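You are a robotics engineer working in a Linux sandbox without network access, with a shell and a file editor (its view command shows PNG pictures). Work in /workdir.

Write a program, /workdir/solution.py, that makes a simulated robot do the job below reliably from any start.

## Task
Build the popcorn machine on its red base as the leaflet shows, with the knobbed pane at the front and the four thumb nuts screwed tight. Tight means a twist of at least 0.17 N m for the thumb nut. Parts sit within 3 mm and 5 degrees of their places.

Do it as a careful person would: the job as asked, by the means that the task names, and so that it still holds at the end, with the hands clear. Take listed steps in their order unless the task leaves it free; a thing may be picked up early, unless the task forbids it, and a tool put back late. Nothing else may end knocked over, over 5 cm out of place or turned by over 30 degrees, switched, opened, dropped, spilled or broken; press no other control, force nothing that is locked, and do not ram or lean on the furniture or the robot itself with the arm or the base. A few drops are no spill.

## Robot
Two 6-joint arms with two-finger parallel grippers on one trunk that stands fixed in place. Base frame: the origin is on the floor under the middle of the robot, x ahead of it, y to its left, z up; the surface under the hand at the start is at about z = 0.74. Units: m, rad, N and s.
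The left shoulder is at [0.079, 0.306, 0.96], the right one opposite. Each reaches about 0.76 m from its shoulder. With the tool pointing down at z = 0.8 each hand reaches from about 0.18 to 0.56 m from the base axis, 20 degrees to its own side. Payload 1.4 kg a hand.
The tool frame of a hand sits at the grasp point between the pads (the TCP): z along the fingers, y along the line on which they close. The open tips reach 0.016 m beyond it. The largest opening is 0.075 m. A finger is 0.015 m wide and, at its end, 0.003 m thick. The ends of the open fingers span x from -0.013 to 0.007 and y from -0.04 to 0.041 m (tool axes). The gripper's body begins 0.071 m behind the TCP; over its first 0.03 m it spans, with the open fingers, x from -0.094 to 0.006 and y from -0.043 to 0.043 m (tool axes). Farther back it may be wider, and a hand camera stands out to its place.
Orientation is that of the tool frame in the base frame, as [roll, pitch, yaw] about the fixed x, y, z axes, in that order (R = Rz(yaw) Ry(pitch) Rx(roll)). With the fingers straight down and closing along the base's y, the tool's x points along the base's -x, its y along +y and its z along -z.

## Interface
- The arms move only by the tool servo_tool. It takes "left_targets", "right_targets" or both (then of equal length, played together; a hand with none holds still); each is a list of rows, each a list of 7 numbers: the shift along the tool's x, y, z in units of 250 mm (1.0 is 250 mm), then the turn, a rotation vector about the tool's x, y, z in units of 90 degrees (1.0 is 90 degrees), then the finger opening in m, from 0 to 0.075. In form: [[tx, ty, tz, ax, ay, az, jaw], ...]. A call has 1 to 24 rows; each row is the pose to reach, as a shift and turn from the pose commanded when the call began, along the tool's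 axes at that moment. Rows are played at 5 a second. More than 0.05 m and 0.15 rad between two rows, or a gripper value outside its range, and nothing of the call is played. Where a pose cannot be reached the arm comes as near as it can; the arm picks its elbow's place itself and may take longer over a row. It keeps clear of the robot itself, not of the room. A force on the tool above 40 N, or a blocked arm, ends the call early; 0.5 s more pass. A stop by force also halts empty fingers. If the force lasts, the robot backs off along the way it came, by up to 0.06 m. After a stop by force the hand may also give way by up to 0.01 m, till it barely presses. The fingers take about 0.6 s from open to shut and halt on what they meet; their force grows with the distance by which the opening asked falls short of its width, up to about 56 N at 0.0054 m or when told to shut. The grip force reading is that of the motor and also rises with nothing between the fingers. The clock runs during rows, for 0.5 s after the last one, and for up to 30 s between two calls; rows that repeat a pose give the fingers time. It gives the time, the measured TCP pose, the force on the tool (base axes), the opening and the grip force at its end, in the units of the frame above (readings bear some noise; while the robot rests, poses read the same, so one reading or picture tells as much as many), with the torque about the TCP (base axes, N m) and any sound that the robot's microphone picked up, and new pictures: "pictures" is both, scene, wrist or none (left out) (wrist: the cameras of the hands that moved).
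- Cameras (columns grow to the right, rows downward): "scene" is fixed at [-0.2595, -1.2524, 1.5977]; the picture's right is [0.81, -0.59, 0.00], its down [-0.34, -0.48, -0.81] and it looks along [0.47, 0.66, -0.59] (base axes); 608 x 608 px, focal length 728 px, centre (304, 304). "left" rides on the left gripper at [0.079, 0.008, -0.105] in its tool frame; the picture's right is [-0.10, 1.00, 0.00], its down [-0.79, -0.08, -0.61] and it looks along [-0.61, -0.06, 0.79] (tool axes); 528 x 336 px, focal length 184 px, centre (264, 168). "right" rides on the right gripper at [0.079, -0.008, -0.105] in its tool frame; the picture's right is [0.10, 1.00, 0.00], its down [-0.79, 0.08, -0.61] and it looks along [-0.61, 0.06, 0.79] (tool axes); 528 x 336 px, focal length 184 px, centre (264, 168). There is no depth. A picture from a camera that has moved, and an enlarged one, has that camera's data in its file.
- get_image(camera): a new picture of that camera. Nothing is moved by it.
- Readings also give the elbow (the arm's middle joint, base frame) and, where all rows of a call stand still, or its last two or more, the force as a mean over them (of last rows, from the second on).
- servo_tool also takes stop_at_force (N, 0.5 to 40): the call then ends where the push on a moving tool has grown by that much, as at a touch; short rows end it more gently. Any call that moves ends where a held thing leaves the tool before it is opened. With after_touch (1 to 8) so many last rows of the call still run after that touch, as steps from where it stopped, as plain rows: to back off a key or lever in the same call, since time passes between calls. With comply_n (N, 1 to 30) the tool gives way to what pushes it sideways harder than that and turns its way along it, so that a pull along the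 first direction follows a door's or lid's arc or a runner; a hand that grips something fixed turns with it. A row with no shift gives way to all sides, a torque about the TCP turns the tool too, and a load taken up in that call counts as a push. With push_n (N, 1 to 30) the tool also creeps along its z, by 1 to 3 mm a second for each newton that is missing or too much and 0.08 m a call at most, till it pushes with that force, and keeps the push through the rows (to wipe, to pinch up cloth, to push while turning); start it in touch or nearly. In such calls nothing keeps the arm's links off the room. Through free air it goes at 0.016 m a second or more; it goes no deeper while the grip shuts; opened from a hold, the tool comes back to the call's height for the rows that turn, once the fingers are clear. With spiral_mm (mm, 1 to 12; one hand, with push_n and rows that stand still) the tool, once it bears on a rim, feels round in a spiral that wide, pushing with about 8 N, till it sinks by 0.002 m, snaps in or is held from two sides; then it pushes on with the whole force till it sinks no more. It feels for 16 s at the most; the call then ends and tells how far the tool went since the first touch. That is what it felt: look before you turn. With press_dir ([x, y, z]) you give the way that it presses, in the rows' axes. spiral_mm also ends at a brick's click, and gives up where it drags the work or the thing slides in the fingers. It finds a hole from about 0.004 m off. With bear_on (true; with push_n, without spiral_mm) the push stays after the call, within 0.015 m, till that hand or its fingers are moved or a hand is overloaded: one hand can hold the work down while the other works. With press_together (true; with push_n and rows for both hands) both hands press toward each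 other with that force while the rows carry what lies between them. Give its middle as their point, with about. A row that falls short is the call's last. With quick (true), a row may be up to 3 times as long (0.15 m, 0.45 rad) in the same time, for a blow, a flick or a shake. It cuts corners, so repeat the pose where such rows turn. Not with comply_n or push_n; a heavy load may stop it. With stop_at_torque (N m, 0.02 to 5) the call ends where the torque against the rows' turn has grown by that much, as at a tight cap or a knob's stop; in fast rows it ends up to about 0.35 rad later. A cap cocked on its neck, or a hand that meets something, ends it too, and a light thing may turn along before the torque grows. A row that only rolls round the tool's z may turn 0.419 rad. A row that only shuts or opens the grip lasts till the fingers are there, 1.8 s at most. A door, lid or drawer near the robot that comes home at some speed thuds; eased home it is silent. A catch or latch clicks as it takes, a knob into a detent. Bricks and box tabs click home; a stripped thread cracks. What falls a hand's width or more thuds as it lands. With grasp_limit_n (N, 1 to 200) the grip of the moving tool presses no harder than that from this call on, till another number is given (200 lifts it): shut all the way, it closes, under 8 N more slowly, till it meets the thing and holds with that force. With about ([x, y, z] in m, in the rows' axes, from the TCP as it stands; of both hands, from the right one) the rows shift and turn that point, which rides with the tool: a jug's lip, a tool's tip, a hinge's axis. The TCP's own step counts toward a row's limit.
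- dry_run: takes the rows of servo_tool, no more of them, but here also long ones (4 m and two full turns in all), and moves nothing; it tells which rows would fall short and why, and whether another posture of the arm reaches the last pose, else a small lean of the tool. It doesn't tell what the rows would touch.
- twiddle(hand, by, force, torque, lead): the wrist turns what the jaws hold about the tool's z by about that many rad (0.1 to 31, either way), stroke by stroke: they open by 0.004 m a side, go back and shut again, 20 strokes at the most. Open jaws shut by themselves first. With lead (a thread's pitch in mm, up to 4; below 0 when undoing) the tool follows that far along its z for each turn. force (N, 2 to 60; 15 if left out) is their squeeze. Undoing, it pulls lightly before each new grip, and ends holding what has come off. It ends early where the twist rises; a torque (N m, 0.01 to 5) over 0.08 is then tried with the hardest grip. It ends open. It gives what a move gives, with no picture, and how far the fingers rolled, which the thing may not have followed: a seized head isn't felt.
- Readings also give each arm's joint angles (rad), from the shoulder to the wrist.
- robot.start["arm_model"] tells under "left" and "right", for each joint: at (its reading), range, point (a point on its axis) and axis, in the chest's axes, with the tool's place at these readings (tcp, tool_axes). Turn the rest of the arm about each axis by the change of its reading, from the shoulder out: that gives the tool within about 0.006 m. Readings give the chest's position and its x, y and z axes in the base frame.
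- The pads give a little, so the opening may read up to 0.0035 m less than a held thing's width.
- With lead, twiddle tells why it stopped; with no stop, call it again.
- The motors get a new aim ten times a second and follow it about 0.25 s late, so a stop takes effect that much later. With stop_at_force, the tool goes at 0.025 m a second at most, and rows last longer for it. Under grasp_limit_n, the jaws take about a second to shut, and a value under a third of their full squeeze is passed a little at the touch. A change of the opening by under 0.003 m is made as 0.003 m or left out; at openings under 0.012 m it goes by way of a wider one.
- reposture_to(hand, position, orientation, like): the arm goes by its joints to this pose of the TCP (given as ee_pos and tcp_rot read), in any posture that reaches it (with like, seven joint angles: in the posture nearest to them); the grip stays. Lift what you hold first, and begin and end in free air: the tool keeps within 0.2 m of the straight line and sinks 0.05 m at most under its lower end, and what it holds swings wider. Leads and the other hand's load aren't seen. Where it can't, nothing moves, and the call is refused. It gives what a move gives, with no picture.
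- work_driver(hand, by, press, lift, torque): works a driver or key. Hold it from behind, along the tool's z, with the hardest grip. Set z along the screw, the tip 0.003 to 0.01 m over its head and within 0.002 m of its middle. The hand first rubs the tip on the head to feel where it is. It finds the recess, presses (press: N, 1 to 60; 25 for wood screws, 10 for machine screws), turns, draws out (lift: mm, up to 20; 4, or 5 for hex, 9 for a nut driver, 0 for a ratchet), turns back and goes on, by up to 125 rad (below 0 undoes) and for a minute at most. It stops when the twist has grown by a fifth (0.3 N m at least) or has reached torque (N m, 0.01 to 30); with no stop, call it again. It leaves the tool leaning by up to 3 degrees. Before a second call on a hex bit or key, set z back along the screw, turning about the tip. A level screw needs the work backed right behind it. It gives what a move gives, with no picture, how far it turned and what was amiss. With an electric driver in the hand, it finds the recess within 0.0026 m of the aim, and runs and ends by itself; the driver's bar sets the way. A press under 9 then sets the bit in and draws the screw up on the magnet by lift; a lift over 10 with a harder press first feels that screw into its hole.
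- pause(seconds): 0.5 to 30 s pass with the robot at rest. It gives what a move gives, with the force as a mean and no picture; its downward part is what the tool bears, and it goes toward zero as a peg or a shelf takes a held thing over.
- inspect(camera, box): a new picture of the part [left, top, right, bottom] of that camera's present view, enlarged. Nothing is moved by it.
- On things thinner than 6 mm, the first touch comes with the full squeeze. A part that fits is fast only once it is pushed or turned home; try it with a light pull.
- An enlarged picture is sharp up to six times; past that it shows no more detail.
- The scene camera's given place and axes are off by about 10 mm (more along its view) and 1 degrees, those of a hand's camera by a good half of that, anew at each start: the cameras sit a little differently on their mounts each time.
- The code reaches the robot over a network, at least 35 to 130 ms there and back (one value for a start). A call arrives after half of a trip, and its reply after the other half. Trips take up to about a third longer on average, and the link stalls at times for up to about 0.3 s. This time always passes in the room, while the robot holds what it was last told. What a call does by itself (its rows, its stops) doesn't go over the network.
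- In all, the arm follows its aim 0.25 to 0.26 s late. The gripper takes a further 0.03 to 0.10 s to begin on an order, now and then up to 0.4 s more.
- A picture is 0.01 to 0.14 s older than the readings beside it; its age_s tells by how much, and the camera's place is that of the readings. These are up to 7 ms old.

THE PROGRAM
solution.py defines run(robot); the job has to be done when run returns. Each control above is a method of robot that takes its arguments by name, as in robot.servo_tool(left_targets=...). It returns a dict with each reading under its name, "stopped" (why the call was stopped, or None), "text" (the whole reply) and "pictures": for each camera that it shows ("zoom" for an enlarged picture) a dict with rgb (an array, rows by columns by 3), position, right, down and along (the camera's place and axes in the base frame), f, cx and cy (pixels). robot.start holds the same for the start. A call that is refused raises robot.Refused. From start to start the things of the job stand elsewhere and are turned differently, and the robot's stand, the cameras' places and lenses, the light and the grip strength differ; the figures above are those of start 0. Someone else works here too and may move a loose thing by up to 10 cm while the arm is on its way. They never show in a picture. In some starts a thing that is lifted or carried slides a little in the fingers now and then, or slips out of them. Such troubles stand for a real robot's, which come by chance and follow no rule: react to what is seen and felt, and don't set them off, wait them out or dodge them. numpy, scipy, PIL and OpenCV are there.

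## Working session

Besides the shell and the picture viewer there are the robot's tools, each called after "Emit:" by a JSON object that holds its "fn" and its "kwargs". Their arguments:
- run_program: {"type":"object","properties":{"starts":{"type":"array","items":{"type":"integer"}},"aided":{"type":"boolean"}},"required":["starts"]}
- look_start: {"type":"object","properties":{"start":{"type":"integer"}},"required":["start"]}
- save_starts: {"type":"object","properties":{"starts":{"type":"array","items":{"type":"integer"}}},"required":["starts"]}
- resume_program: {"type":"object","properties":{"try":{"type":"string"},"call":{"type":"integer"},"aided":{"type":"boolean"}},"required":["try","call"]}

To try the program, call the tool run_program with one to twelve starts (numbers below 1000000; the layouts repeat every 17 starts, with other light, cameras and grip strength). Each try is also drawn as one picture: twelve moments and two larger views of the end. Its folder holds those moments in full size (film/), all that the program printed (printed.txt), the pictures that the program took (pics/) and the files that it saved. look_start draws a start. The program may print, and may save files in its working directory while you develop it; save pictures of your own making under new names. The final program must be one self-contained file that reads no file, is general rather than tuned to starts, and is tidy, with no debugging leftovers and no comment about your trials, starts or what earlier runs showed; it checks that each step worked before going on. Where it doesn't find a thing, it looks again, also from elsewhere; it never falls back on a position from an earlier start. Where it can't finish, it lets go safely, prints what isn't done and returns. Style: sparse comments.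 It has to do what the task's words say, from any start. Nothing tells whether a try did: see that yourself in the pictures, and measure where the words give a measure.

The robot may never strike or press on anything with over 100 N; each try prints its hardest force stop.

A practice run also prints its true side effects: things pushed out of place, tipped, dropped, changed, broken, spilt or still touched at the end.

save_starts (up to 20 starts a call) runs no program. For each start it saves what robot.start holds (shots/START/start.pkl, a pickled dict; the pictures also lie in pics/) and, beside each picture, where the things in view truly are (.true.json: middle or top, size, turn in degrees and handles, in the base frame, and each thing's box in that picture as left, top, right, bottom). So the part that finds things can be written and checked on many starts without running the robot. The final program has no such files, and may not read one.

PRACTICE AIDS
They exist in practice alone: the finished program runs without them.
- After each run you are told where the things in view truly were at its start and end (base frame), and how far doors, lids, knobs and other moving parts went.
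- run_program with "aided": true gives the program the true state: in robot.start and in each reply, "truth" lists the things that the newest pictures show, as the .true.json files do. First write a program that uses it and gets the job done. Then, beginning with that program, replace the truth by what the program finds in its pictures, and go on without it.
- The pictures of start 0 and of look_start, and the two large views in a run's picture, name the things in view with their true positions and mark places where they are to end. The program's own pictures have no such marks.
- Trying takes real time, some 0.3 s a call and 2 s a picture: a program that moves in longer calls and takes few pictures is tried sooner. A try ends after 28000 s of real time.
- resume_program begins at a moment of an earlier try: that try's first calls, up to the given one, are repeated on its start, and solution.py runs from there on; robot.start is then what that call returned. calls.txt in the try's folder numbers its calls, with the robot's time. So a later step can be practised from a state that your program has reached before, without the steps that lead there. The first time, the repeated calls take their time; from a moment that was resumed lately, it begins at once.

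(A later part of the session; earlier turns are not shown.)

```bash
cd /workdir && cat src/30_vision.py src/40_arm.py src/50_world.py
```

```text
# ---------------------------------------------------------------- pictures

class Picture:
    """A hand camera's picture, with what is known of the hand that took it."""

    def __init__(self, data, arm):
        self.rgb, self.f, self.arm = data['rgb'], data['f'], arm
        self.centre = np.array([data['cx'], data['cy']]) - 0.5
        self.size = np.array(self.rgb.shape[1::-1])
        self.q, self.jaw = arm.q.copy(), arm.gap
        self.smooth = cv2.GaussianBlur(self.rgb.astype(np.float32), (0, 0), 0.7)
        self.place()

    def place(self):
        self.tool = self.arm.pose(self.q)
        self.T = self.tool @ self.arm.mount

    def project(self, points):
        local = apply(inv(self.T), points)
        return self.centre + self.f * local[..., :2] / np.maximum(local[..., 2:], MM)

    def ray(self, pixel):
        return unit(self.T[:3, :3] @ np.r_[(pixel - self.centre) / self.f, 1])

    def shows(self, points, screens=()):
        pixels = self.project(points)
        seen = (pixels > 3).all(1) & (pixels < self.size - 4).all(1)
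        for shape, T, grow in screens:
            back = inv(T)
            seen[seen] = ~shape.hides(apply(back, points[seen]), apply(back, self.T[:3, 3]), grow)
        return seen

    def sample(self, pixels):
        pixels = pixels.astype(np.float32)
        return cv2.remap(self.smooth, pixels[..., 0], pixels[..., 1], cv2.INTER_LINEAR, borderMode=cv2.BORDER_REPLICATE)


def edge_points(shape, T, picture, screens, spacing=5):
    """Visible points on the shape's edges: places, pixels and the edges' normals in the picture."""
    ends = apply(T, shape.segments(apply(inv(T), picture.T[:3, 3])))
    pixels = picture.project(ends)
    along = pixels[:, 1] - pixels[:, 0]
    ahead = (apply(inv(picture.T), ends)[..., 2] > 0.01).all(1)
    counts = np.minimum(norm(along, axis=1), 3000) * ahead / spacing
    total = np.r_[0, np.cumsum(counts)]
    marks = np.arange(0.5, total[-1])
    index = np.searchsorted(total, marks) - 1
    share = ((marks - total[index]) / counts[index])[:, None]
    points = ends[index, 0] + share * (ends[index, 1] - ends[index, 0])
    seen = picture.shows(points, [(shape, T, -0.12 * MM), *screens])
    along = unit(along[index[seen]])
    return points[seen], picture.project(points[seen]), np.c_[-along[:, 1], along[:, 0]]


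def edge_candidates(picture, pixels, normals, reach):
    """Offsets and strengths of the picture's edges across each model edge."""
    steps = np.arange(-reach - 1, reach + 2)
    across = pixels[:, None] + steps[:, None] * normals[:, None]
    along = np.c_[normals[:, 1], -normals[:, 0]][:, None]
    left, middle, right = (picture.sample(across + k * along) for k in (-1.5, 0, 1.5))
    profile = (left + middle + right) / 3
    slope = norm(profile[:, 2:] - profile[:, :-2], axis=2) / 2
    askew = (norm(right - left, axis=2)[:, 2:-2] / 3 / (slope[:, 1:-1] + 1)) ** 2
    before, here, after = slope[:, :-2], slope[:, 1:-1], slope[:, 2:]
    peaks = np.where((here > before) & (here >= after), here, 0)
    offsets = steps[2:-2] + 0.5 * (before - after) / np.minimum(before + after - 2 * here, -1e-6)
    best = np.argsort(-peaks, 1)[:, :6]
    peaks, offsets, askew = (np.take_along_axis(a, best, 1) for a in (peaks, offsets, askew))
    return offsets.clip(-reach, reach), peaks ** 2 / (peaks ** 2 + 20) * (1 + peaks / 100) / (1 + 4 * askew)


def edge_jacobian(picture, T, points, normals):
    local = apply(inv(picture.T), points)
    depth = local[:, 2:]
    rate = np.c_[normals, -(normals * local[:, :2]).sum(1, keepdims=True) / depth] * picture.f / depth @ picture.T[:3, :3].T
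    return np.c_[rate, np.cross(points - T[:3, 3], rate)]


def soft_match(misses, strengths, sigma):
    weights = strengths * np.exp(-0.5 * (misses / sigma) ** 2)
    total = weights.sum(1)
    return (weights * misses).sum(1) / (total + 1e-9), total / (total + 0.25) / (4 * max(sigma, 0.7) ** 2)


def refine(views, T, prior, spread, reaches=(12, 5, 3)):
    """Fit a pose to the edges in views of (shape, picture, screens); gives pose, score and information."""
    stiffness = np.linalg.inv(spread) if np.ndim(spread) == 2 else np.diag(np.asarray(spread, float) ** -2)
    for reach in reaches:
        found = []
        for shape, picture, screens in views:
            points, pixels, normals = edge_points(shape, T, picture, screens)
            if len(points):
                found.append((edge_jacobian(picture, T, points, normals), *edge_candidates(picture, pixels, normals, reach + 2)))
        if not found:
            return T, 0.0, stiffness
        J, offsets, strengths = map(np.concatenate, zip(*found))
        step, home = np.zeros(6), diff(prior, T)
        for sigma in np.geomspace(reach / 2, max(reach / 6, 0.6), 8):
            miss, weight = soft_match(offsets - (J @ step)[:, None], strengths, sigma)
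            information = J.T @ (J * weight[:, None]) + stiffness
            step += np.linalg.solve(information, J.T @ (weight * miss) + stiffness @ (home - step))
        T = nudge(T, step)
    hits = (strengths.clip(0, 1) * np.exp(-0.5 * ((offsets - (J @ step)[:, None]) / 0.8) ** 2)).max(1)
    return T, hits.sum() / (len(hits) + 5), information


def edge_field(image, blur):
    """Edge directions as doubled angles, nearly free of contrast."""
    gx, gy = cv2.Sobel(image, -1, 1, 0) / 8, cv2.Sobel(image, -1, 0, 1) / 8
    xx, xy, yy = (gx * gx).sum(2), (gx * gy).sum(2), (gy * gy).sum(2)
    return cv2.GaussianBlur(np.dstack([xx - yy, 2 * xy]) / (xx + yy + 60)[..., None], (0, 0), blur)


def doubled(normals):
    return np.c_[normals[:, 0] ** 2 - normals[:, 1] ** 2, 2 * normals[:, 0] * normals[:, 1]].astype(np.float32)


def peaks_of(response, count, window):
    response = response.astype(np.float32)
    rows, columns = np.nonzero(response == cv2.dilate(response, np.ones((window, window))))
    best = np.argsort(-response[rows, columns])[:count]
    return np.c_[columns[best], rows[best]]


def shifted(view, T, spread, reach, count=3):
    """Poses near T at which the shape's edges, slid across the picture, fit best."""
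    shape, picture, screens = view
    points, pixels, normals = edge_points(shape, T, picture, screens)
    if len(points) < 8:
        return []
    field = np.pad(edge_field(picture.smooth, 2), ((reach, reach), (reach, reach), (0, 0)))
    side = 2 * reach + 1
    response = sum(field[v:v + side, u:u + side] @ n for (u, v), n in zip(pixels.round().astype(int), doubled(normals)))
    J = edge_jacobian(picture, T, points, normals)
    stiffness = np.linalg.inv(spread) if np.ndim(spread) == 2 else np.diag(np.asarray(spread, float) ** -2)
    solve = np.linalg.solve(J.T @ J / len(J) + stiffness * 4, J.T @ normals / len(J))
    return [nudge(T, solve @ (peak - reach)) for peak in peaks_of(response, count, 7)]


def fit(views, prior, spread, reach=40):
    starts = shifted(views[0], prior, spread, reach) + [prior]
    return max((refine(views, T, prior, spread) for T in starts), key=lambda result: result[1])


def colour_scores(picture, pixels):
    """How much the pixels look like each of COLOURS, judged against the table's grey."""
    r, g, b = np.moveaxis(np.log(picture.sample(pixels) / picture.arm.grey + 0.03), -1, 0)

    def over(value, width=0.07):
        return 0.5 + 0.5 * np.tanh(value / width / 2)

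    plain = over(0.3 - abs(r - g)) * over(0.38 - abs(g - b))
    return np.stack([over(r - g - 0.6), over(g - b - 0.5) * over(0.65 - r + g), over(-0.3 - np.maximum(r, g)),
                     over(g - 0.1) * over(0.3 - r + g) * over(0.6 - g + b), plain], -1)


def colour_match(view, T):
    shape, picture, screens = view
    points = apply(T, shape.spots[:, :3])
    seen = picture.shows(points, [(shape, T, -0.7 * MM), *screens])
    if not seen.any():
        return 0.5
    scores = colour_scores(picture, picture.project(points[seen])[None])[0]
    kinds = shape.spots[seen, 3].astype(int)
    return np.mean([scores[kinds == kind, kind].mean() for kind in set(kinds)])


# ---------------------------------------------------------------- one arm

OPEN = 0.075
STIFFNESS = np.array([80, 80, 80, 10, 10, 10])
DEADBAND = np.array([5.5, 10.5, 8, 6, 5, 8]) * 1e-3
GIVE = np.array([0, 0.8, 1.1, 4, 3.5, 0]) * 1e-3
BEND = np.array([0.08, 0.07, 0.09, 0.04, 0.035, 0.03])
LASH = np.array([1.9, 0, 0, 0, 0, 1.1]) * 1e-3


class Arm:
    """Moves one arm by its joints and keeps the difference between read and true angles."""

    def __init__(self, robot, name):
        self.robot, self.name, self.side = robot, name, 1 if name == 'left' else -1
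        self.aim, self.bias = None, np.zeros(3)
        self.read(robot.start)
        self.given_mount = inv(self.read_pose) @ self.camera_of(robot.start['pictures'][name])
        self.mount, self.offset, self.give = self.given_mount, np.zeros(6), GIVE
        self.aim, self.in_step = self.q, False
        self.sag = np.zeros(6)
        self.jaw, self.held, self.grey = OPEN, None, np.full(3, 95.0)

    @staticmethod
    def camera_of(data):
        return pose(data['position'], Rotation.from_matrix(np.c_[data['right'], data['down'], data['along']]).as_matrix())

    def read(self, reply):
        angles = Rotation.from_euler('xyz', reply[self.name + '_tcp_rot'])
        self.read_pose = pose(reply[self.name + '_ee_pos'], angles.as_matrix())
        self.take(pose(self.bias) @ self.read_pose)
        self.gap = reply[self.name + '_finger_gap']

    def take(self, T):
        self.q = inverse(T, self.side)[0]
        if self.aim is not None:
            lag = self.aim - self.q
            self.q -= LASH * np.tanh(lag / 0.002) + BEND * (lag - lag.clip(-DEADBAND, DEADBAND))

    def error(self, q):
        return self.offset + self.give * weight_torque(q, self.side)

    def pose(self, q=None):
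        q = self.q if q is None else q
        return forward(q + self.error(q), self.side)

    def joints(self, T):
        """The readings at which the tool truly has these poses, and the room left to the limits."""
        q, room = inverse(T, self.side)
        q = q - self.error(q)
        return q, np.minimum(room, np.minimum(q - LOW, HIGH - q).min(-1))

    def photo(self, box=None):
        if box is None:
            data = self.robot.get_image(camera=self.name)['pictures'][self.name]
        else:
            data = self.robot.inspect(camera=self.name, box=[float(v) for v in box])['pictures']['zoom']
        T = self.camera_of(data) @ inv(self.given_mount)
        self.bias = (T - self.read_pose)[:3, 3].clip(-0.002, 0.002)
        self.take(T)
        return Picture(data, self)

    def pixels(self, points, q=None):
        """Where points lie in the camera's whole view, and how far ahead of it."""
        lens = self.robot.start['pictures'][self.name]
        local = apply(inv(self.pose(q) @ self.mount), points)
        return lens['f'] * local[..., :2] / np.maximum(local[..., 2:], MM) + (lens['cx'], lens['cy']), local[..., 2]

    def view_size(self):
        return np.array(self.robot.start['pictures'][self.name]['rgb'].shape[1::-1])

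    def close_up(self, points, most=5.0):
        size = self.view_size()
        pixels = self.pixels(points)[0].clip(0, size)
        low, high = pixels.min(0), pixels.max(0)
        span = size * np.clip(((high - low + 16) / size).max(), 1 / most, 1)
        corner = ((low + high - span) / 2).clip(0, size - span)
        return self.photo([*corner, *(corner + span)])

    def resync(self, q=None):
        """Give the arm an absolute aim, since its rows are all relative to the last one."""
        q = (self.q if q is None else q).clip(LOW + 0.02, HIGH - 0.02)
        T, s = forward(q, self.side), -self.side
        like = [s * q[0], q[1], 0, q[2], q[3], s * q[4] + PI / 2, s * q[5]]
        try:
            reply = self.robot.reposture_to(hand=self.name, position=T[:3, 3].tolist(), like=[float(a) for a in like],
                                            orientation=Rotation.from_matrix(T[:3, :3]).as_euler('xyz').tolist())
        except self.robot.Refused:
            return
        self.aim, self.in_step = q, not reply['stopped']
        self.read(reply)

    def send(self, aims, jaw=None, **options):
        """Play joint aims, a row each; long steps are split. False if the arm did not get through."""
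        self.jaw = self.jaw if jaw is None else float(np.clip(jaw, 0, OPEN))
        rows = [self.aim]
        for aim in np.clip(aims, LOW + 0.005, HIGH - 0.005):
            step = diff(forward(aim, self.side), forward(rows[-1], self.side))
            count = 1 + int(max(norm(step[:3]) / 0.045, norm(step[3:]) / 0.135))
            rows += list(np.linspace(rows[-1], aim, count + 1)[1:])
        for first in range(1, len(rows), 24):
            batch = np.array(rows[first:first + 24])
            steps = diff(inv(forward(self.aim, self.side)) @ forward(batch, self.side), np.eye(4))
            table = np.c_[steps[:, :3] / 0.25, steps[:, 3:] / (PI / 2), [self.jaw] * len(batch)]
            reply = self.robot.servo_tool(**{self.name + '_targets': table.tolist()}, **options)
            self.aim = batch[-1]
            self.read(reply)
            if reply['stopped'] or any(key.startswith(self.name + ' hand') for key in reply):
                self.aim, self.in_step = self.q, False
                return False
        return True

    def glide(self, path, speed=1.0):
        """Follow joint waypoints, easing into and out of each leg."""
        rows, start = [], self.aim
        for goal in np.asarray(path) + self.sag:
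            T = forward(np.linspace(start, goal, 9), self.side)
            steps = diff(T[1:], T[:-1])
            length = max(norm(steps[:, :3], axis=1).max() / 0.043, norm(steps[:, 3:], axis=1).max() / 0.13) * 8 / speed
            pace = np.r_[0.4, np.ones(int(length)), 0.4]
            rows += list(start + (np.cumsum(pace) / pace.sum())[:, None] * (goal - start))
            start = goal
        return self.send(rows + rows[-1:])

    def levers(self, q, at):
        """Joint torques for a unit force along each axis, at a point that rides with the tool."""
        J = jacobian(q, self.side)
        return J[..., :3] + np.cross(J[..., 3:], (forward(q, self.side)[..., :3, :3] @ at)[..., None, :])

    def steer(self, poses, force=0 * Z, at=0 * Z, **options):
        """Follow tool poses, a row each, leading each joint through its friction and bearing on with the force."""
        path, way, mark, aims = self.joints(np.reshape(poses, (-1, 4, 4)))[0], np.zeros(6), self.q, []
        for q, push in zip(path, np.broadcast_to(force, (len(path), 3))):
            moved = abs(q - mark) > 0.001
            way, mark = np.where(moved, np.sign(q - mark), way), np.where(moved, q, mark)
            aims.append(q + self.sag + way * DEADBAND + self.levers(q, at) @ push / STIFFNESS)
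        return self.send(aims, **options)

    def line(self, goal, step=0.012, **options):
        far = diff(goal, self.pose())
        return self.steer(between(self.pose(), goal, 2 + int(max(norm(far[:3]), norm(far[3:]) * 0.2) / step)), **options)

    def reach(self, goal, tolerance=0.002, step=0.012):
        """Go straight to a pose in free air, learning how much the arm sags."""
        for _ in range(3):
            if not self.line(goal, step):
                raise Trouble('the %s arm was stopped' % self.name)
            miss = self.joints(goal)[0] - self.q
            self.sag = (self.sag + miss ** 3 / (miss ** 2 + 0.005 ** 2)).clip(-0.08, 0.08)
            if norm(diff(goal, self.pose()) * (1, 1, 1, 0.2, 0.2, 0.2)) < tolerance:
                break

    def force(self, at=0 * Z):
        """The force that the tool exerts, from how far the soft joints are held back."""
        weight = 1 / (DEADBAND * STIFFNESS)
        return np.linalg.lstsq(self.levers(self.q, at) * weight[:, None], (self.aim - self.q - self.sag) / DEADBAND, rcond=None)[0]

    def grip(self, jaw, rows=4, **options):
        return self.send([self.aim] * rows, jaw, **options)


# ---------------------------------------------------------------- things and free paths

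class Thing:
    """A part, whose pose is kept relative to what carries it: the table, a hand or the base."""

    def __init__(self, name, shape, T, carrier=None):
        self.name, self.shape, self.carrier, self.local = name, shape, carrier, T
        self.kind = None

    def pose(self):
        return self.local if self.carrier is None else self.carrier.pose() @ self.local

    def put(self, T, carrier=None):
        self.carrier, self.local = carrier, T if carrier is None else inv(carrier.pose()) @ T

    def points(self, margin=0.0):
        return (apply(self.pose(), self.shape.hull)[:, None] + np.r_[np.eye(3), -np.eye(3)] * margin).reshape(-1, 3)

    def distance(self, points, T=None, within=0.1):
        local = apply(inv(self.pose() if T is None else T), points.reshape(-1, 3))
        hull = self.shape.hull
        out = norm(np.maximum(np.maximum(hull.min(0) - local, local - hull.max(0)), 0), axis=1)
        near = out < within
        out[near] = np.maximum(self.shape.distance(local[near]), np.where(out[near] > 0, out[near], -1))
        return out.reshape(points.shape[:-1])


ARM_BALLS = [(1, (0, 0, z), 0.05) for z in (0, .07, .14, .2, .264)]
ARM_BALLS += [(2, (-.06, 0, z), 0.04) for z in (0, .06, .12, .18, .245)] + [(3, (0, 0, .074), 0.048)]


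def arm_balls(q, side, jaw):
    """Centres and radii of spheres that fill the arm; the hand's come first."""
    F, hand = frames(q, side), hand_balls(jaw, side)
    links = np.stack([apply(F[link], at) for link, at, _ in ARM_BALLS], -2)
    return np.concatenate([apply(F[6], hand[:, :3]), links], -2), np.r_[hand[:, 3], [r for _, _, r in ARM_BALLS]]


class World:
    def __init__(self, robot):
        self.left, self.right = Arm(robot, 'left'), Arm(robot, 'right')
        self.table, self.things = 0.74, []
        body = Shape().block(310, 860, 760, 852).drum(70, 852, 70, 1600, (-40, 0))
        for side in (-1, 1):
            body.drum(110, 852, 110, 1010, (60, 300 * side))
        self.body = Thing('robot', body, np.eye(4))
        self.random = np.random.default_rng(0)

    def other(self, arm):
        return self.left if arm is self.right else self.right

    def clearance(self, arm, q, jaw, skip=(), load=None, partner=True, extra=()):
        """Least distance from the arm, and from a load (thing, pose in the tool), to everything else."""
        q = np.atleast_2d(q)
        true = q + arm.error(q)
        centres, radii = arm_balls(true, arm.side, jaw)
        own = np.arange(len(radii)) >= len(radii) - len(ARM_BALLS)
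        if load:
            points = apply(forward(true, arm.side) @ load[1], load[0].shape.hull)
            centres = np.concatenate([centres, points], 1)
            radii, own = np.r_[radii, np.zeros(points.shape[1])], np.r_[own, np.zeros(points.shape[1], bool)]
            skip = (*skip, load[0])
        least = (centres[..., 2] - radii).min(1) - self.table
        least = np.minimum(least, (self.body.distance(centres[:, ~own]) - radii[~own]).min(1) - 0.005)
        for thing in (*self.things, *extra):
            if thing not in skip:
                least = np.minimum(least, (thing.distance(centres) - radii).min(1))
        if partner:
            other = self.other(arm)
            theirs, sizes = arm_balls(other.q + other.error(other.q), other.side, other.gap)
            near = norm(centres[:, ::4, None] - theirs[::4], axis=-1).min((1, 2)) < 0.25
            if near.any():
                apart = norm(centres[near, :, None] - theirs, axis=-1) - radii[:, None] - sizes
                least[near] = np.minimum(least[near], apart.min((1, 2)) - 0.005)
        return least

    def route(self, arm, goal, margin=0.025):
        """Joint waypoints to the goal through free air, by a small roadmap."""
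        load = arm.held and (arm.held, arm.held.local)
        jaw = max(arm.gap, arm.jaw)

        def clear(q):
            return self.clearance(arm, q, jaw, load=load)

        def span(a, b):
            return norm((a - b) * (0.45, 0.4, 0.35, 0.22, 0.18, 0.13), axis=-1)

        def free(a, b):
            q = np.linspace(a, b, 3 + int(span(a, b) / 0.012))
            need = np.minimum(margin, (at_ends - 0.002 + 0.15 * span(q[:, None], ends)).min(1))
            return (clear(q[::4]) >= need[::4]).all() and (clear(q) >= need).all()

        ends = np.array([arm.q, goal])
        at_ends = clear(ends)
        if free(*ends):
            return [goal]
        nodes, blocked, passed = ends, {(0, 1)}, set()
        for scatter in (0.15, 0.3, 0.5):
            T = arm.pose(ends)[:, None]
            lifts = grid((0, 0.04, 0.09, 0.15), (0, 0.04, 0.09, 0.15))
            backed = arm.joints(pose(lifts[0][:, None] * Z) @ T @ pose(-lifts[1][:, None] * Z))[0].reshape(-1, 6)
            mixed = arm.q + self.random.random((120, 1)) * (goal - arm.q) + self.random.normal(0, scatter, (120, 6))
            fresh = np.r_[backed, mixed + scatter * np.array([0, -1, 0, -1, 0, 0])].clip(LOW + 0.06, HIGH - 0.06)
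            fresh[:, 2] = np.maximum(fresh[:, 2], 0.5)
            nodes = np.r_[nodes, fresh[clear(fresh) >= np.minimum(margin, at_ends.min() + 0.008)]]
            cost = span(nodes[:, None], nodes) + 0.05
            for i, j in blocked:
                cost[i, j] = cost[j, i] = np.inf
            for _ in range(150):
                before = dijkstra(cost, indices=1, return_predecessors=True)[1]
                path = [0]
                while path[-1] != 1 and before[path[-1]] >= 0:
                    path.append(before[path[-1]])
                if path[-1] != 1:
                    break
                for i, j in zip(path, path[1:]):
                    if (i, j) not in passed and not free(nodes[i], nodes[j]):
                        cost[i, j] = cost[j, i] = np.inf
                        blocked.add((i, j))
                        break
                    passed.add((i, j))
                else:
                    return list(nodes[path[1:]])
        if margin > 0.012:
            return self.route(arm, goal, 0.012)
        raise Trouble('no free way for the %s arm' % arm.name)

    def travel(self, arm, goal):
        if not arm.in_step and self.clearance(arm, arm.q, arm.gap, load=arm.held and (arm.held, arm.held.local))[0] > 0.02:
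            arm.resync()
        if not arm.glide(self.route(arm, goal), 0.7 if arm.held else 1.0):
            raise Trouble('the %s arm was stopped on its way' % arm.name)

    def screens(self, picture, thing=None):
        """What may hide the thing in the picture."""
        out = [(hand_solids(picture.jaw), picture.tool, 0.0015)]
        out += [(other.shape, other.pose(), 0.001) for other in self.things if other is not thing and len(other.shape.lines)]
        other = self.other(picture.arm)
        return out + [(hand_solids(other.gap), other.pose(), 0.003)]
```

```bash
cd /workdir && cat src/60_survey.py src/62_search.py src/64_kinds.py src/70_scene.py
```

```text
# ---------------------------------------------------------------- calibration

def hand_screen(picture):
    return [(hand_solids(picture.jaw), picture.tool, 0.003)]


def whitener(covariance):
    return np.linalg.inv(np.linalg.cholesky(covariance))


def find_mount(pictures):
    """The camera's place on the hand, from pictures of the shut and the open fingers."""
    for picture in pictures:
        picture.T = picture.arm.given_mount
    views = [(finger_edges(picture.jaw), picture, ()) for picture in pictures]
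    T, score, _ = fit(views, np.eye(4), [0.007] * 3 + [0.012] * 3, 70)
    return inv(T) @ pictures[0].T, score


def solve_arms(arms, mounts, sightings, base, table):
    """Joint errors and camera mounts that make all sightings of the base agree; gives its pose and the misfits."""
    terms = []
    for picture, T, information in sightings:
        J = jacobian(picture.q, picture.arm.side)
        J[:, :3] += np.cross(J[:, 3:], T[:3, 3] - picture.tool[:3, 3])
        covariance = 4 * np.linalg.inv(information) + J.T @ J * 0.001 ** 2 + np.eye(6) * 0.0001 ** 2
        terms.append((inv(picture.T) @ T, whitener(covariance)))
    seen, weights = map(np.array, zip(*terms))
    q = np.array([picture.q for picture, _, _ in sightings])
    owner = np.array([arms.index(picture.arm) for picture, _, _ in sightings])
    level = upright((*base[:2, 3], table + BASE_TOP), yaw_of(base))

    def misfits(x):
        out = np.zeros((len(q), 6))
        for k, (arm, (offset, mount, give)) in enumerate(zip(arms, x[6:].reshape(-1, 3, 6))):
            arm.offset, arm.mount, arm.give = offset, nudge(arm.given_mount, mount), GIVE + give
            mine = owner == k
            if mine.any():
                out[mine] = diff(arm.pose(q[mine]) @ arm.mount @ seen[mine], nudge(level, x[:6]))
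        return (weights @ out[..., None])[..., 0]

    def residuals(x):
        out = misfits(x)
        out = [(out / np.sqrt(1 + (out ** 2).sum(1, keepdims=True) / 40)).ravel(), x / spread]
        for arm in arms:
            if arm in mounts:
                out.append(diff(inv(arm.mount @ inv(mounts[arm])), np.eye(4)) / ([0.0006, 0.0003, 0.0008] + [0.005, 0.004, 0.006]))
        return np.concatenate(out)

    spread = np.r_[0.1, 0.1, 0.002, 3e-4, 3e-4, 0.5, ([0.03] * 6 + [0.006] * 3 + [0.01] * 3 + list(GIVE * 0.5 + 1e-5)) * len(arms)]
    x = least_squares(residuals, np.zeros(len(spread)), x_scale=spread, max_nfev=30).x
    return nudge(level, x[:6]), norm(misfits(x), axis=1)


# ---------------------------------------------------------------- finding things on the table

CELL = 0.0025
AREA = np.array([(0.16, -0.84), (0.86, 0.54)])
LYING = np.array([0.01, 0.01, 0.0015, 0.006, 0.006, 0.15])
ROUGH = np.array([0.02, 0.02, 0.015, 0.04, 0.04, 0.15])


def table_grey(pictures, table):
    points = grid(np.arange(0.3, 0.7, 0.01), np.arange(-0.6, 0.4, 0.01), [table]).T
    colours = np.concatenate([p.sample(p.project(points)[None])[0][p.shows(points, hand_screen(p))] for p in pictures])
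    return np.median(colours[np.ptp(colours, axis=1) < 0.35 * colours.max(1)], 0)


class Survey:
    """Pictures of the table, seen as maps of edges and colours at any height."""

    def __init__(self, world, pictures):
        self.world, self.pictures, self.maps = world, pictures, {}
        for picture in pictures:
            picture.place()
        self.cells = np.stack(np.meshgrid(*(np.arange(*span, CELL) for span in AREA.T), indexing='ij'), -1)

    def map(self, level):
        if level not in self.maps:
            points = np.dstack([self.cells, np.full(self.cells.shape[:2], self.world.table + level)])
            total, weights = 0, 1e-6
            for picture in self.pictures:
                coarse = points[::4, ::4]
                seen = picture.shows(coarse.reshape(-1, 3), hand_screen(picture)).reshape(coarse.shape[:2])
                seen = cv2.resize(cv2.erode(np.uint8(seen), np.ones((2, 2))), points.shape[1::-1], interpolation=cv2.INTER_NEAREST)
                pixels = picture.project(points)
                weight = np.float32(seen / norm(points - picture.T[:3, 3], axis=-1) ** 4)[..., None]
                total = total + weight * np.dstack([edge_field(picture.sample(pixels), 1), colour_scores(picture, pixels)])
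                weights = weights + weight
            self.maps[level] = np.float32(total / weights)
        return self.maps[level]

    def propose(self, shape, level, count):
        """Upright poses at which the shape's edges and colours at that level fit the map best."""
        lines = shape.lines[(abs(shape.lines[..., 2] - level) < 0.0035).all(1)]
        lengths = norm(lines[:, 1] - lines[:, 0], axis=1)
        index = np.repeat(np.arange(len(lines)), 1 + (lengths / CELL).astype(int))
        share = (np.arange(len(index)) - np.searchsorted(index, index) + 0.5) / np.bincount(index)[index]
        points = lines[index, 0] + share[:, None] * (lines[index, 1] - lines[index, 0])
        spots = shape.spots[abs(shape.spots[:, 2] - level) < 0.022]
        radius = norm(np.r_[points, spots[:, :3]][:, :2], axis=1).max()
        half, layers = int(radius / CELL) + 2, self.map(level)
        best, best_yaw = np.full(layers.shape[:2], -1.0), np.zeros(layers.shape[:2])
        for yaw in np.arange(0, shape.period + 1e-6, min(0.2, 0.009 / radius)):
            R, kernel = turn(2, yaw), np.zeros((2 * half + 1, 2 * half + 1, layers.shape[2]), np.float32)
            along = unit(lines[index, 1] - lines[index, 0]) @ R.T
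            i, j = (np.round((points @ R.T)[:, :2] / CELL).astype(int) + half).T
            np.add.at(kernel[..., :2], (i, j), doubled(along * (1, -1, 0)) * 2 / len(points))
            i, j = (np.round((spots[:, :3] @ R.T)[:, :2] / CELL).astype(int) + half).T
            np.add.at(kernel, (i, j, 2 + spots[:, 3].astype(int)), 1 / len(spots))
            response = sum(cv2.filter2D(layers[..., k], -1, kernel[..., k], borderType=cv2.BORDER_CONSTANT)
                           for k in range(layers.shape[2]) if kernel[..., k].any())
            best_yaw[response > best] = yaw
            best = np.maximum(best, response)
        return [upright((*self.cells[i, j], self.world.table), best_yaw[i, j]) for j, i in peaks_of(best, count, 9)]

    def judge(self, shape, T, thing=None, spread=LYING, count=3):
        """The pose fitted in the pictures that show the place best, and how well it looks there."""
        points, ranked = apply(T, shape.hull[::max(1, len(shape.hull) // 40)]), []
        for picture in self.pictures:
            if picture.shows(points).mean() > 0.4:
                screens = self.world.screens(picture, thing)
                ranked.append((picture.shows(points, screens).mean() ** 2 / norm(picture.T[:3, 3] - T[:3, 3]), picture, screens))
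        results = []
        for worth, picture, screens in sorted(ranked, key=lambda item: -item[0])[:count]:
            view = (shape, picture, screens)
            fitted, score, _ = fit([view], T, spread, 50 if spread is ROUGH else 12)
            results.append((score * colour_match(view, fitted), worth, fitted))
        if not results:
            return 0.0, T
        score = np.average([r[0] for r in results], weights=[r[1] + 1e-6 for r in results])
        return score, max(results, key=lambda r: r[0] * r[1])[2]

    def find(self, kind, spread=LYING, thing=None, count=5):
        """Places where a thing of this kind may stand, the likeliest first, as (score, pose)."""
        found, shape, lift = [], kind.shape, pose(kind.floor * Z)
        for T in self.propose(Shape(shape.period).add(shape, lift), kind.level, 30):
            middle = apply(T, [(0, 0, 0.008)])
            if len(found) < count and all(other.distance(middle)[0] > 0.004 for other in self.world.things if other is not thing):
                turns = (0, PI) if shape.period == 2 * PI else (0,)
                found.append(max((self.judge(shape, T @ lift @ upright((0, 0, 0), a), thing, spread) for a in turns), key=lambda r: r[0]))
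        return sorted(found, key=lambda r: -r[0]) or [(0.0, None)]


# ---------------------------------------------------------------- the parts and where to grip them

def degrees(first, last, step):
    return np.radians(np.arange(first, last + 1e-6, step))


def round_grips(z, tilts):
    heading, tilt = grid(degrees(0, 345, 15), tilts)
    return tool(z * MM * Z, heading, tilt), 0.3 * abs(tilt - 0.15)


def flat_grips(points, tilts, headings=(0, PI)):
    index, heading, tilt = grid(range(len(points)), headings, tilts)
    points = np.array(points, float)[index.astype(int)]
    return tool(points[:, :3] * MM, heading, tilt), points[:, 3] + 0.3 * abs(tilt - 0.1)


def wall_grips(radius, z, angles, tilts, cost=0.0):
    poses, costs = flat_grips([(0, radius, z, cost)], tilts)
    return (upright((0, 0, 0), angles)[:, None] @ poses).reshape(-1, 4, 4), np.tile(costs, len(angles))


def joined(*families):
    return tuple(np.concatenate(column) for column in zip(*families))


class Kind:
    """A shape, its level that shows best from above, and grips with their costs and the width they close on."""

    def __init__(self, shape, level, width, grips, floor=0.0):
        self.shape, self.level, self.width, self.floor = shape, level * MM, width * MM, floor * MM
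        self.grips, self.costs = grips
        self.opening, self.squeeze, self.passable = min(self.width + 0.018, OPEN), 200, level > 60


def plate_grips(a, z, lower):
    """Grips on the top edge of an upright plate, and on its sides at these heights."""
    top = [(x, 0, z, abs(x) / 250) for x in np.linspace(12 - a / 2, a / 2 - 12, 7)]
    sides = [flat_grips([(x, 0, low, 0.4) for low in lower], degrees(45, 105, 15), [heading])
             for x, heading in ((10 - a / 2, 0), (a / 2 - 10, PI))]
    return joined(flat_grips(top, degrees(-30, 70, 10)), *sides)


def pane_kind(a, knob=False):
    return Kind(pane_shape(a, knob), 129, 3, plate_grips(a, 119, (70, 95, 115)))


def socket_grips():
    walls = [([(i * 94.1, j * 65, -8, 0) for i, j in CORNERS], (-PI / 2, PI / 2)), ([(i * 80, j * 79.1, -8, 0) for i, j in CORNERS], (0, PI))]
    poses, costs = joined(*(flat_grips(points, degrees(14, 34, 10), headings) for points, headings in walls))
    return poses @ pose((0.001, 0, -0.016)), costs


TILTS = degrees(-20, 50, 10)
KINDS = {
    'base': Kind(base_shape(), 50, 7.8, socket_grips(), floor=50),
    'pan': Kind(pan_shape(), 20, 3, joined(wall_grips(47.5, 22, np.array([0, PI]), TILTS),
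                                           wall_grips(62.5, 22, np.array([1, 3]) * PI / 2, TILTS, 0.2))),
    'heater': Kind(heater_shape(), 22, 51, round_grips(20, TILTS)),
    'pot': Kind(pot_shape(), 48, 4, wall_grips(42.5, 48, degrees(0, 345, 15), TILTS)),
    'stirrer': Kind(stirrer_shape(), 8, 18, round_grips(29, TILTS)),
    'lid': Kind(lid_shape(), 7, 21, round_grips(31, TILTS)),
    'post': Kind(post_shape(), 157, 20, flat_grips([(0, 0, z, abs(z - 130) / 500) for z in (70, 100, 130, 150)],
                                                   degrees(-30, 100, 10), degrees(0, 270, 90))),
    'narrow pane': pane_kind(118),
    'wide pane': pane_kind(148),
    'knobbed pane': pane_kind(148, True),
    'roof': Kind(roof_shape(), 8, 16, flat_grips([(x, -10, 27, abs(x) / 100) for x in (-20, 0, 20)], TILTS)),
    'nut': Kind(nut_shape(), 11, 25, round_grips(17, TILTS)),
    'cup': Kind(cup_shape(), 41, 41, round_grips(39, TILTS)),
    'sign': Kind(sign_shape(), 62, 4, plate_grips(110, 56, [48])),
}
RACKS = (
    ('pane rack', pane_rack(), 0.134, [('sign', (0, 0, 13)), ('knobbed pane', (0, 50, 5)), ('narrow pane', (0, 100, 5)),
                                       ('narrow pane', (0, 150, 5)), ('wide pane', (0, 200, 5))]),
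    ('post rack', post_rack(), 0.163, [('post', (0, y, 6)) for y in (-90, -30, 30, 90)]),
)


# ---------------------------------------------------------------- learning the scene

def viewpoints(arm, target, distance, heading, pitch, roll):
    """Tool poses from which the camera sees the target beside the fingers."""
    R = tool(np.zeros(3), heading, pitch, roll)[..., :3, :3]
    return pose(target - R @ (-np.sin(0.3), 0, np.cos(0.3)) * distance[:, None] - R @ arm.mount[:3, 3], R)


def bearing(arm, point):
    return np.arctan2(*(point - shoulder(arm.side))[1::-1])


class Scene(World):
    """Calibrates the arms and finds the parts."""

    def add(self, name, T):
        thing = Thing(name, KINDS[name].shape, T)
        thing.kind = KINDS[name]
        self.things.append(thing)
        return thing

    def named(self, name):
        return [thing for thing in self.things if thing.name == name]

    def rest(self, arm):
        q = inverse(tool(shoulder(arm.side) + (0.12, 0.2 * arm.side, 0.1), 1.03 * arm.side, 0.5), arm.side)[0]
        if norm(q - arm.q) > 0.1:
            self.travel(arm, q)

    def sweep(self, arm, shift=0.0):
        """Pictures of the table from above, on this arm's side."""
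        pictures, (width, height) = [], arm.view_size()
        if arm.jaw < OPEN and not arm.held:
            arm.grip(OPEN)
        for heading in np.array((-0.15, -0.9) if arm is self.left else (-0.7, -0.1, 0.55)) + shift:
            for r, z, pitch in ((0.26, 1.0, 0.05), (0.32, 1.1, 0.45)):
                p = shoulder(arm.side) * (1, 1, 0) + turn(2, heading) @ (r, 0, z)
                T = tool(p + np.arange(0, 0.12, 0.02)[:, None] * Z, heading, pitch + np.arange(6) * 0.12)
                q, room = inverse(T, arm.side)
                usable = np.flatnonzero((room > 0.03) & (self.clearance(arm, q, OPEN) > 0.025))
                if len(usable):
                    self.travel(arm, q[usable[0]])
                    pictures += [arm.photo([left * width, 0, (left + 0.5) * width, height / 2]) for left in (0.04, 0.46)]
        return pictures

    def finger_pictures(self, arm):
        width, height = arm.view_size()
        pictures = []
        for jaw in (0, OPEN):
            arm.grip(jaw, 7)
            pictures.append(arm.photo([0.3 * width, 0.3 * height, 0.7 * width, 0.7 * height]))
        return pictures

    def circle_round(self, arm, T, count=10):
        """Pictures of the base from postures that differ as much as they can."""
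        draw, target = self.random.uniform, T[:3, 3]
        q, room = arm.joints(viewpoints(arm, target, draw(0.24, 0.42, 3000), bearing(arm, target) + draw(-1.3, 1.3, 3000),
                                        draw(-0.2, 0.9, 3000), draw(-2, 2, 3000)))
        q = q[room > 0.15][:300]
        q = q[self.clearance(arm, q, OPEN) > 0.03]
        chosen, pictures = list(q[:1]), []
        while 0 < len(chosen) < count:
            chosen.append(q[norm((q[:, None] - chosen) * (3, 1, 1, 1, 1.3, 0.7), axis=2).min(1).argmax()])
        while chosen:
            try:
                self.travel(arm, chosen.pop(int(norm(arm.q - chosen, axis=1).argmin())))
                pictures.append(arm.close_up(target + grid((-0.12, 0.12), (-0.12, 0.12), (-0.02, 0.02)).T))
            except Trouble:
                continue
        self.rest(arm)
        return pictures

    def calibrate(self, T, mounts):
        """Work out both arms' errors from views of the base; gives the base's pose and those views."""
        arms, shape = [self.left, self.right], KINDS['base'].shape
        pictures = [picture for arm in arms for picture in self.circle_round(arm, T)]
        for spread, reach in (([0.02] * 3 + [0.04] * 3, 100), ([0.004] * 3 + [0.01] * 3, 30), ([0.003] * 3 + [0.01] * 3, 15)):
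            sightings = []
            for picture in pictures:
                picture.place()
                seen, score, information = fit([(shape, picture, hand_screen(picture))], T, spread, reach)
                if score > 0.5:
                    sightings.append((picture, seen, information))
            if len(sightings) < 6:
                raise Trouble('the base was not seen often enough')
            T, misfits = solve_arms(arms, mounts, sightings, T, self.table)
        if min(sum(p.arm is arm and m < 6 for (p, _, _), m in zip(sightings, misfits)) for arm in arms) < 7:
            raise Trouble('the views of the base disagree')
        return T, pictures

    def facing(self, T, pictures):
        """The base's pose, turned so that the label is at its front."""
        redness = []
        for way in (1, -1):
            points, scores = apply(T, grid((-70, -40, 30, 75), [-83.5 * way], (-10, -36)).T * MM), [0.5]
            for picture in pictures:
                picture.place()
                if unit(picture.T[:3, 3] - points.mean(0)) @ T[:3, 1] * way < -0.15:
                    seen = picture.shows(points, hand_screen(picture))
                    scores += list(colour_scores(picture, picture.project(points)[None])[0, seen, 0])
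            redness.append(np.mean(scores))
        return T @ upright((0, 0, 0), PI * (redness[0] > redness[1]))

    def learn(self):
        arms, mounts = (self.left, self.right), {}
        self.things = [Thing('unseen', Shape().block(700, 1800, 0, 190), pose((0.6, 0, self.table)))]
        for arm in arms:
            self.rest(arm)
        for attempt in range(3):
            pictures = []
            for arm in arms:
                own = self.sweep(arm, 0.15 * attempt * (-1) ** attempt)
                arm.grey, pictures = table_grey(own, self.table), pictures + own
                mount, score = find_mount(self.finger_pictures(arm))
                if score > 0.6:
                    arm.mount = mounts[arm] = mount
                self.rest(arm)
            unseen, self.things = self.things, []
            try:
                found = Survey(self, [p for p in pictures if p.arm is self.right]).find(KINDS['base'], ROUGH)
                self.things = unseen
                T, views = self.calibrate(found[0][1], mounts)
                self.table, self.things = T[2, 3] - BASE_TOP, []
                self.base = self.add('base', self.facing(T, pictures + views))
                self.take_stock(Survey(self, pictures))
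                return
            except Trouble as trouble:
                print('Looking again:', trouble)
                self.things = unseen
        raise Trouble('not all parts were found')

    def take_stock(self, survey):
        for name, rack, level, slots in RACKS:
            whole = Shape(rack.period).add(rack)
            for kind, at in slots:
                whole.add(KINDS[kind].shape, pose(np.array(at) * MM))
            score, T = survey.find(Kind(whole, level / MM, 0, (None, None)))[0]
            if score < 0.2:
                raise Trouble('the %s was not found' % name)
            self.things.append(Thing(name, rack, T))
            for kind, at in slots:
                self.add(kind, T @ pose(np.array(at) * MM))
        self.fence_leaflet(survey)
        for name in ('roof', 'pan', 'pot', 'lid', 'heater', 'cup', 'stirrer', 'nut', 'nut', 'nut', 'nut'):
            score, T = survey.find(KINDS[name])[0]
            if score < 0.25:
                raise Trouble('the %s was not found' % name)
            self.add(name, T)
        parts = [thing for thing in self.things if thing.kind]
        self.table_edge = min(apply(part.pose(), part.shape.hull)[:, 0].min() for part in parts) - 0.01

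    def fence_leaflet(self, survey):
        """The leaflet on its stand shows as the largest pale patch at the back."""
        pale = (survey.map(0.008)[..., 2 + COLOURS.index('cream')] > 0.7) & (survey.cells[..., 0] > 0.55)
        pale = cv2.morphologyEx(cv2.morphologyEx(np.uint8(pale), cv2.MORPH_OPEN, np.ones((3, 3))), cv2.MORPH_CLOSE, np.ones((9, 9)))
        count, labels, stats, _ = cv2.connectedComponentsWithStats(pale)
        for label in range(1, count):
            if stats[label, cv2.CC_STAT_AREA] * CELL ** 2 > 0.012 and stats[label, cv2.CC_STAT_WIDTH] * CELL > 0.25:
                points = survey.cells[labels == label]
                front, (right, left) = np.percentile(points[:, 0], 2), np.percentile(points[:, 1], (1, 99))
                shape = Shape()
                for k in range(4):
                    shape.block(200, (left - right) / MM, 0, 70 + 60 * k, (100 + 25 * k, 0))
                self.things.append(Thing('leaflet', shape, pose((front, (left + right) / 2, self.table))))
```

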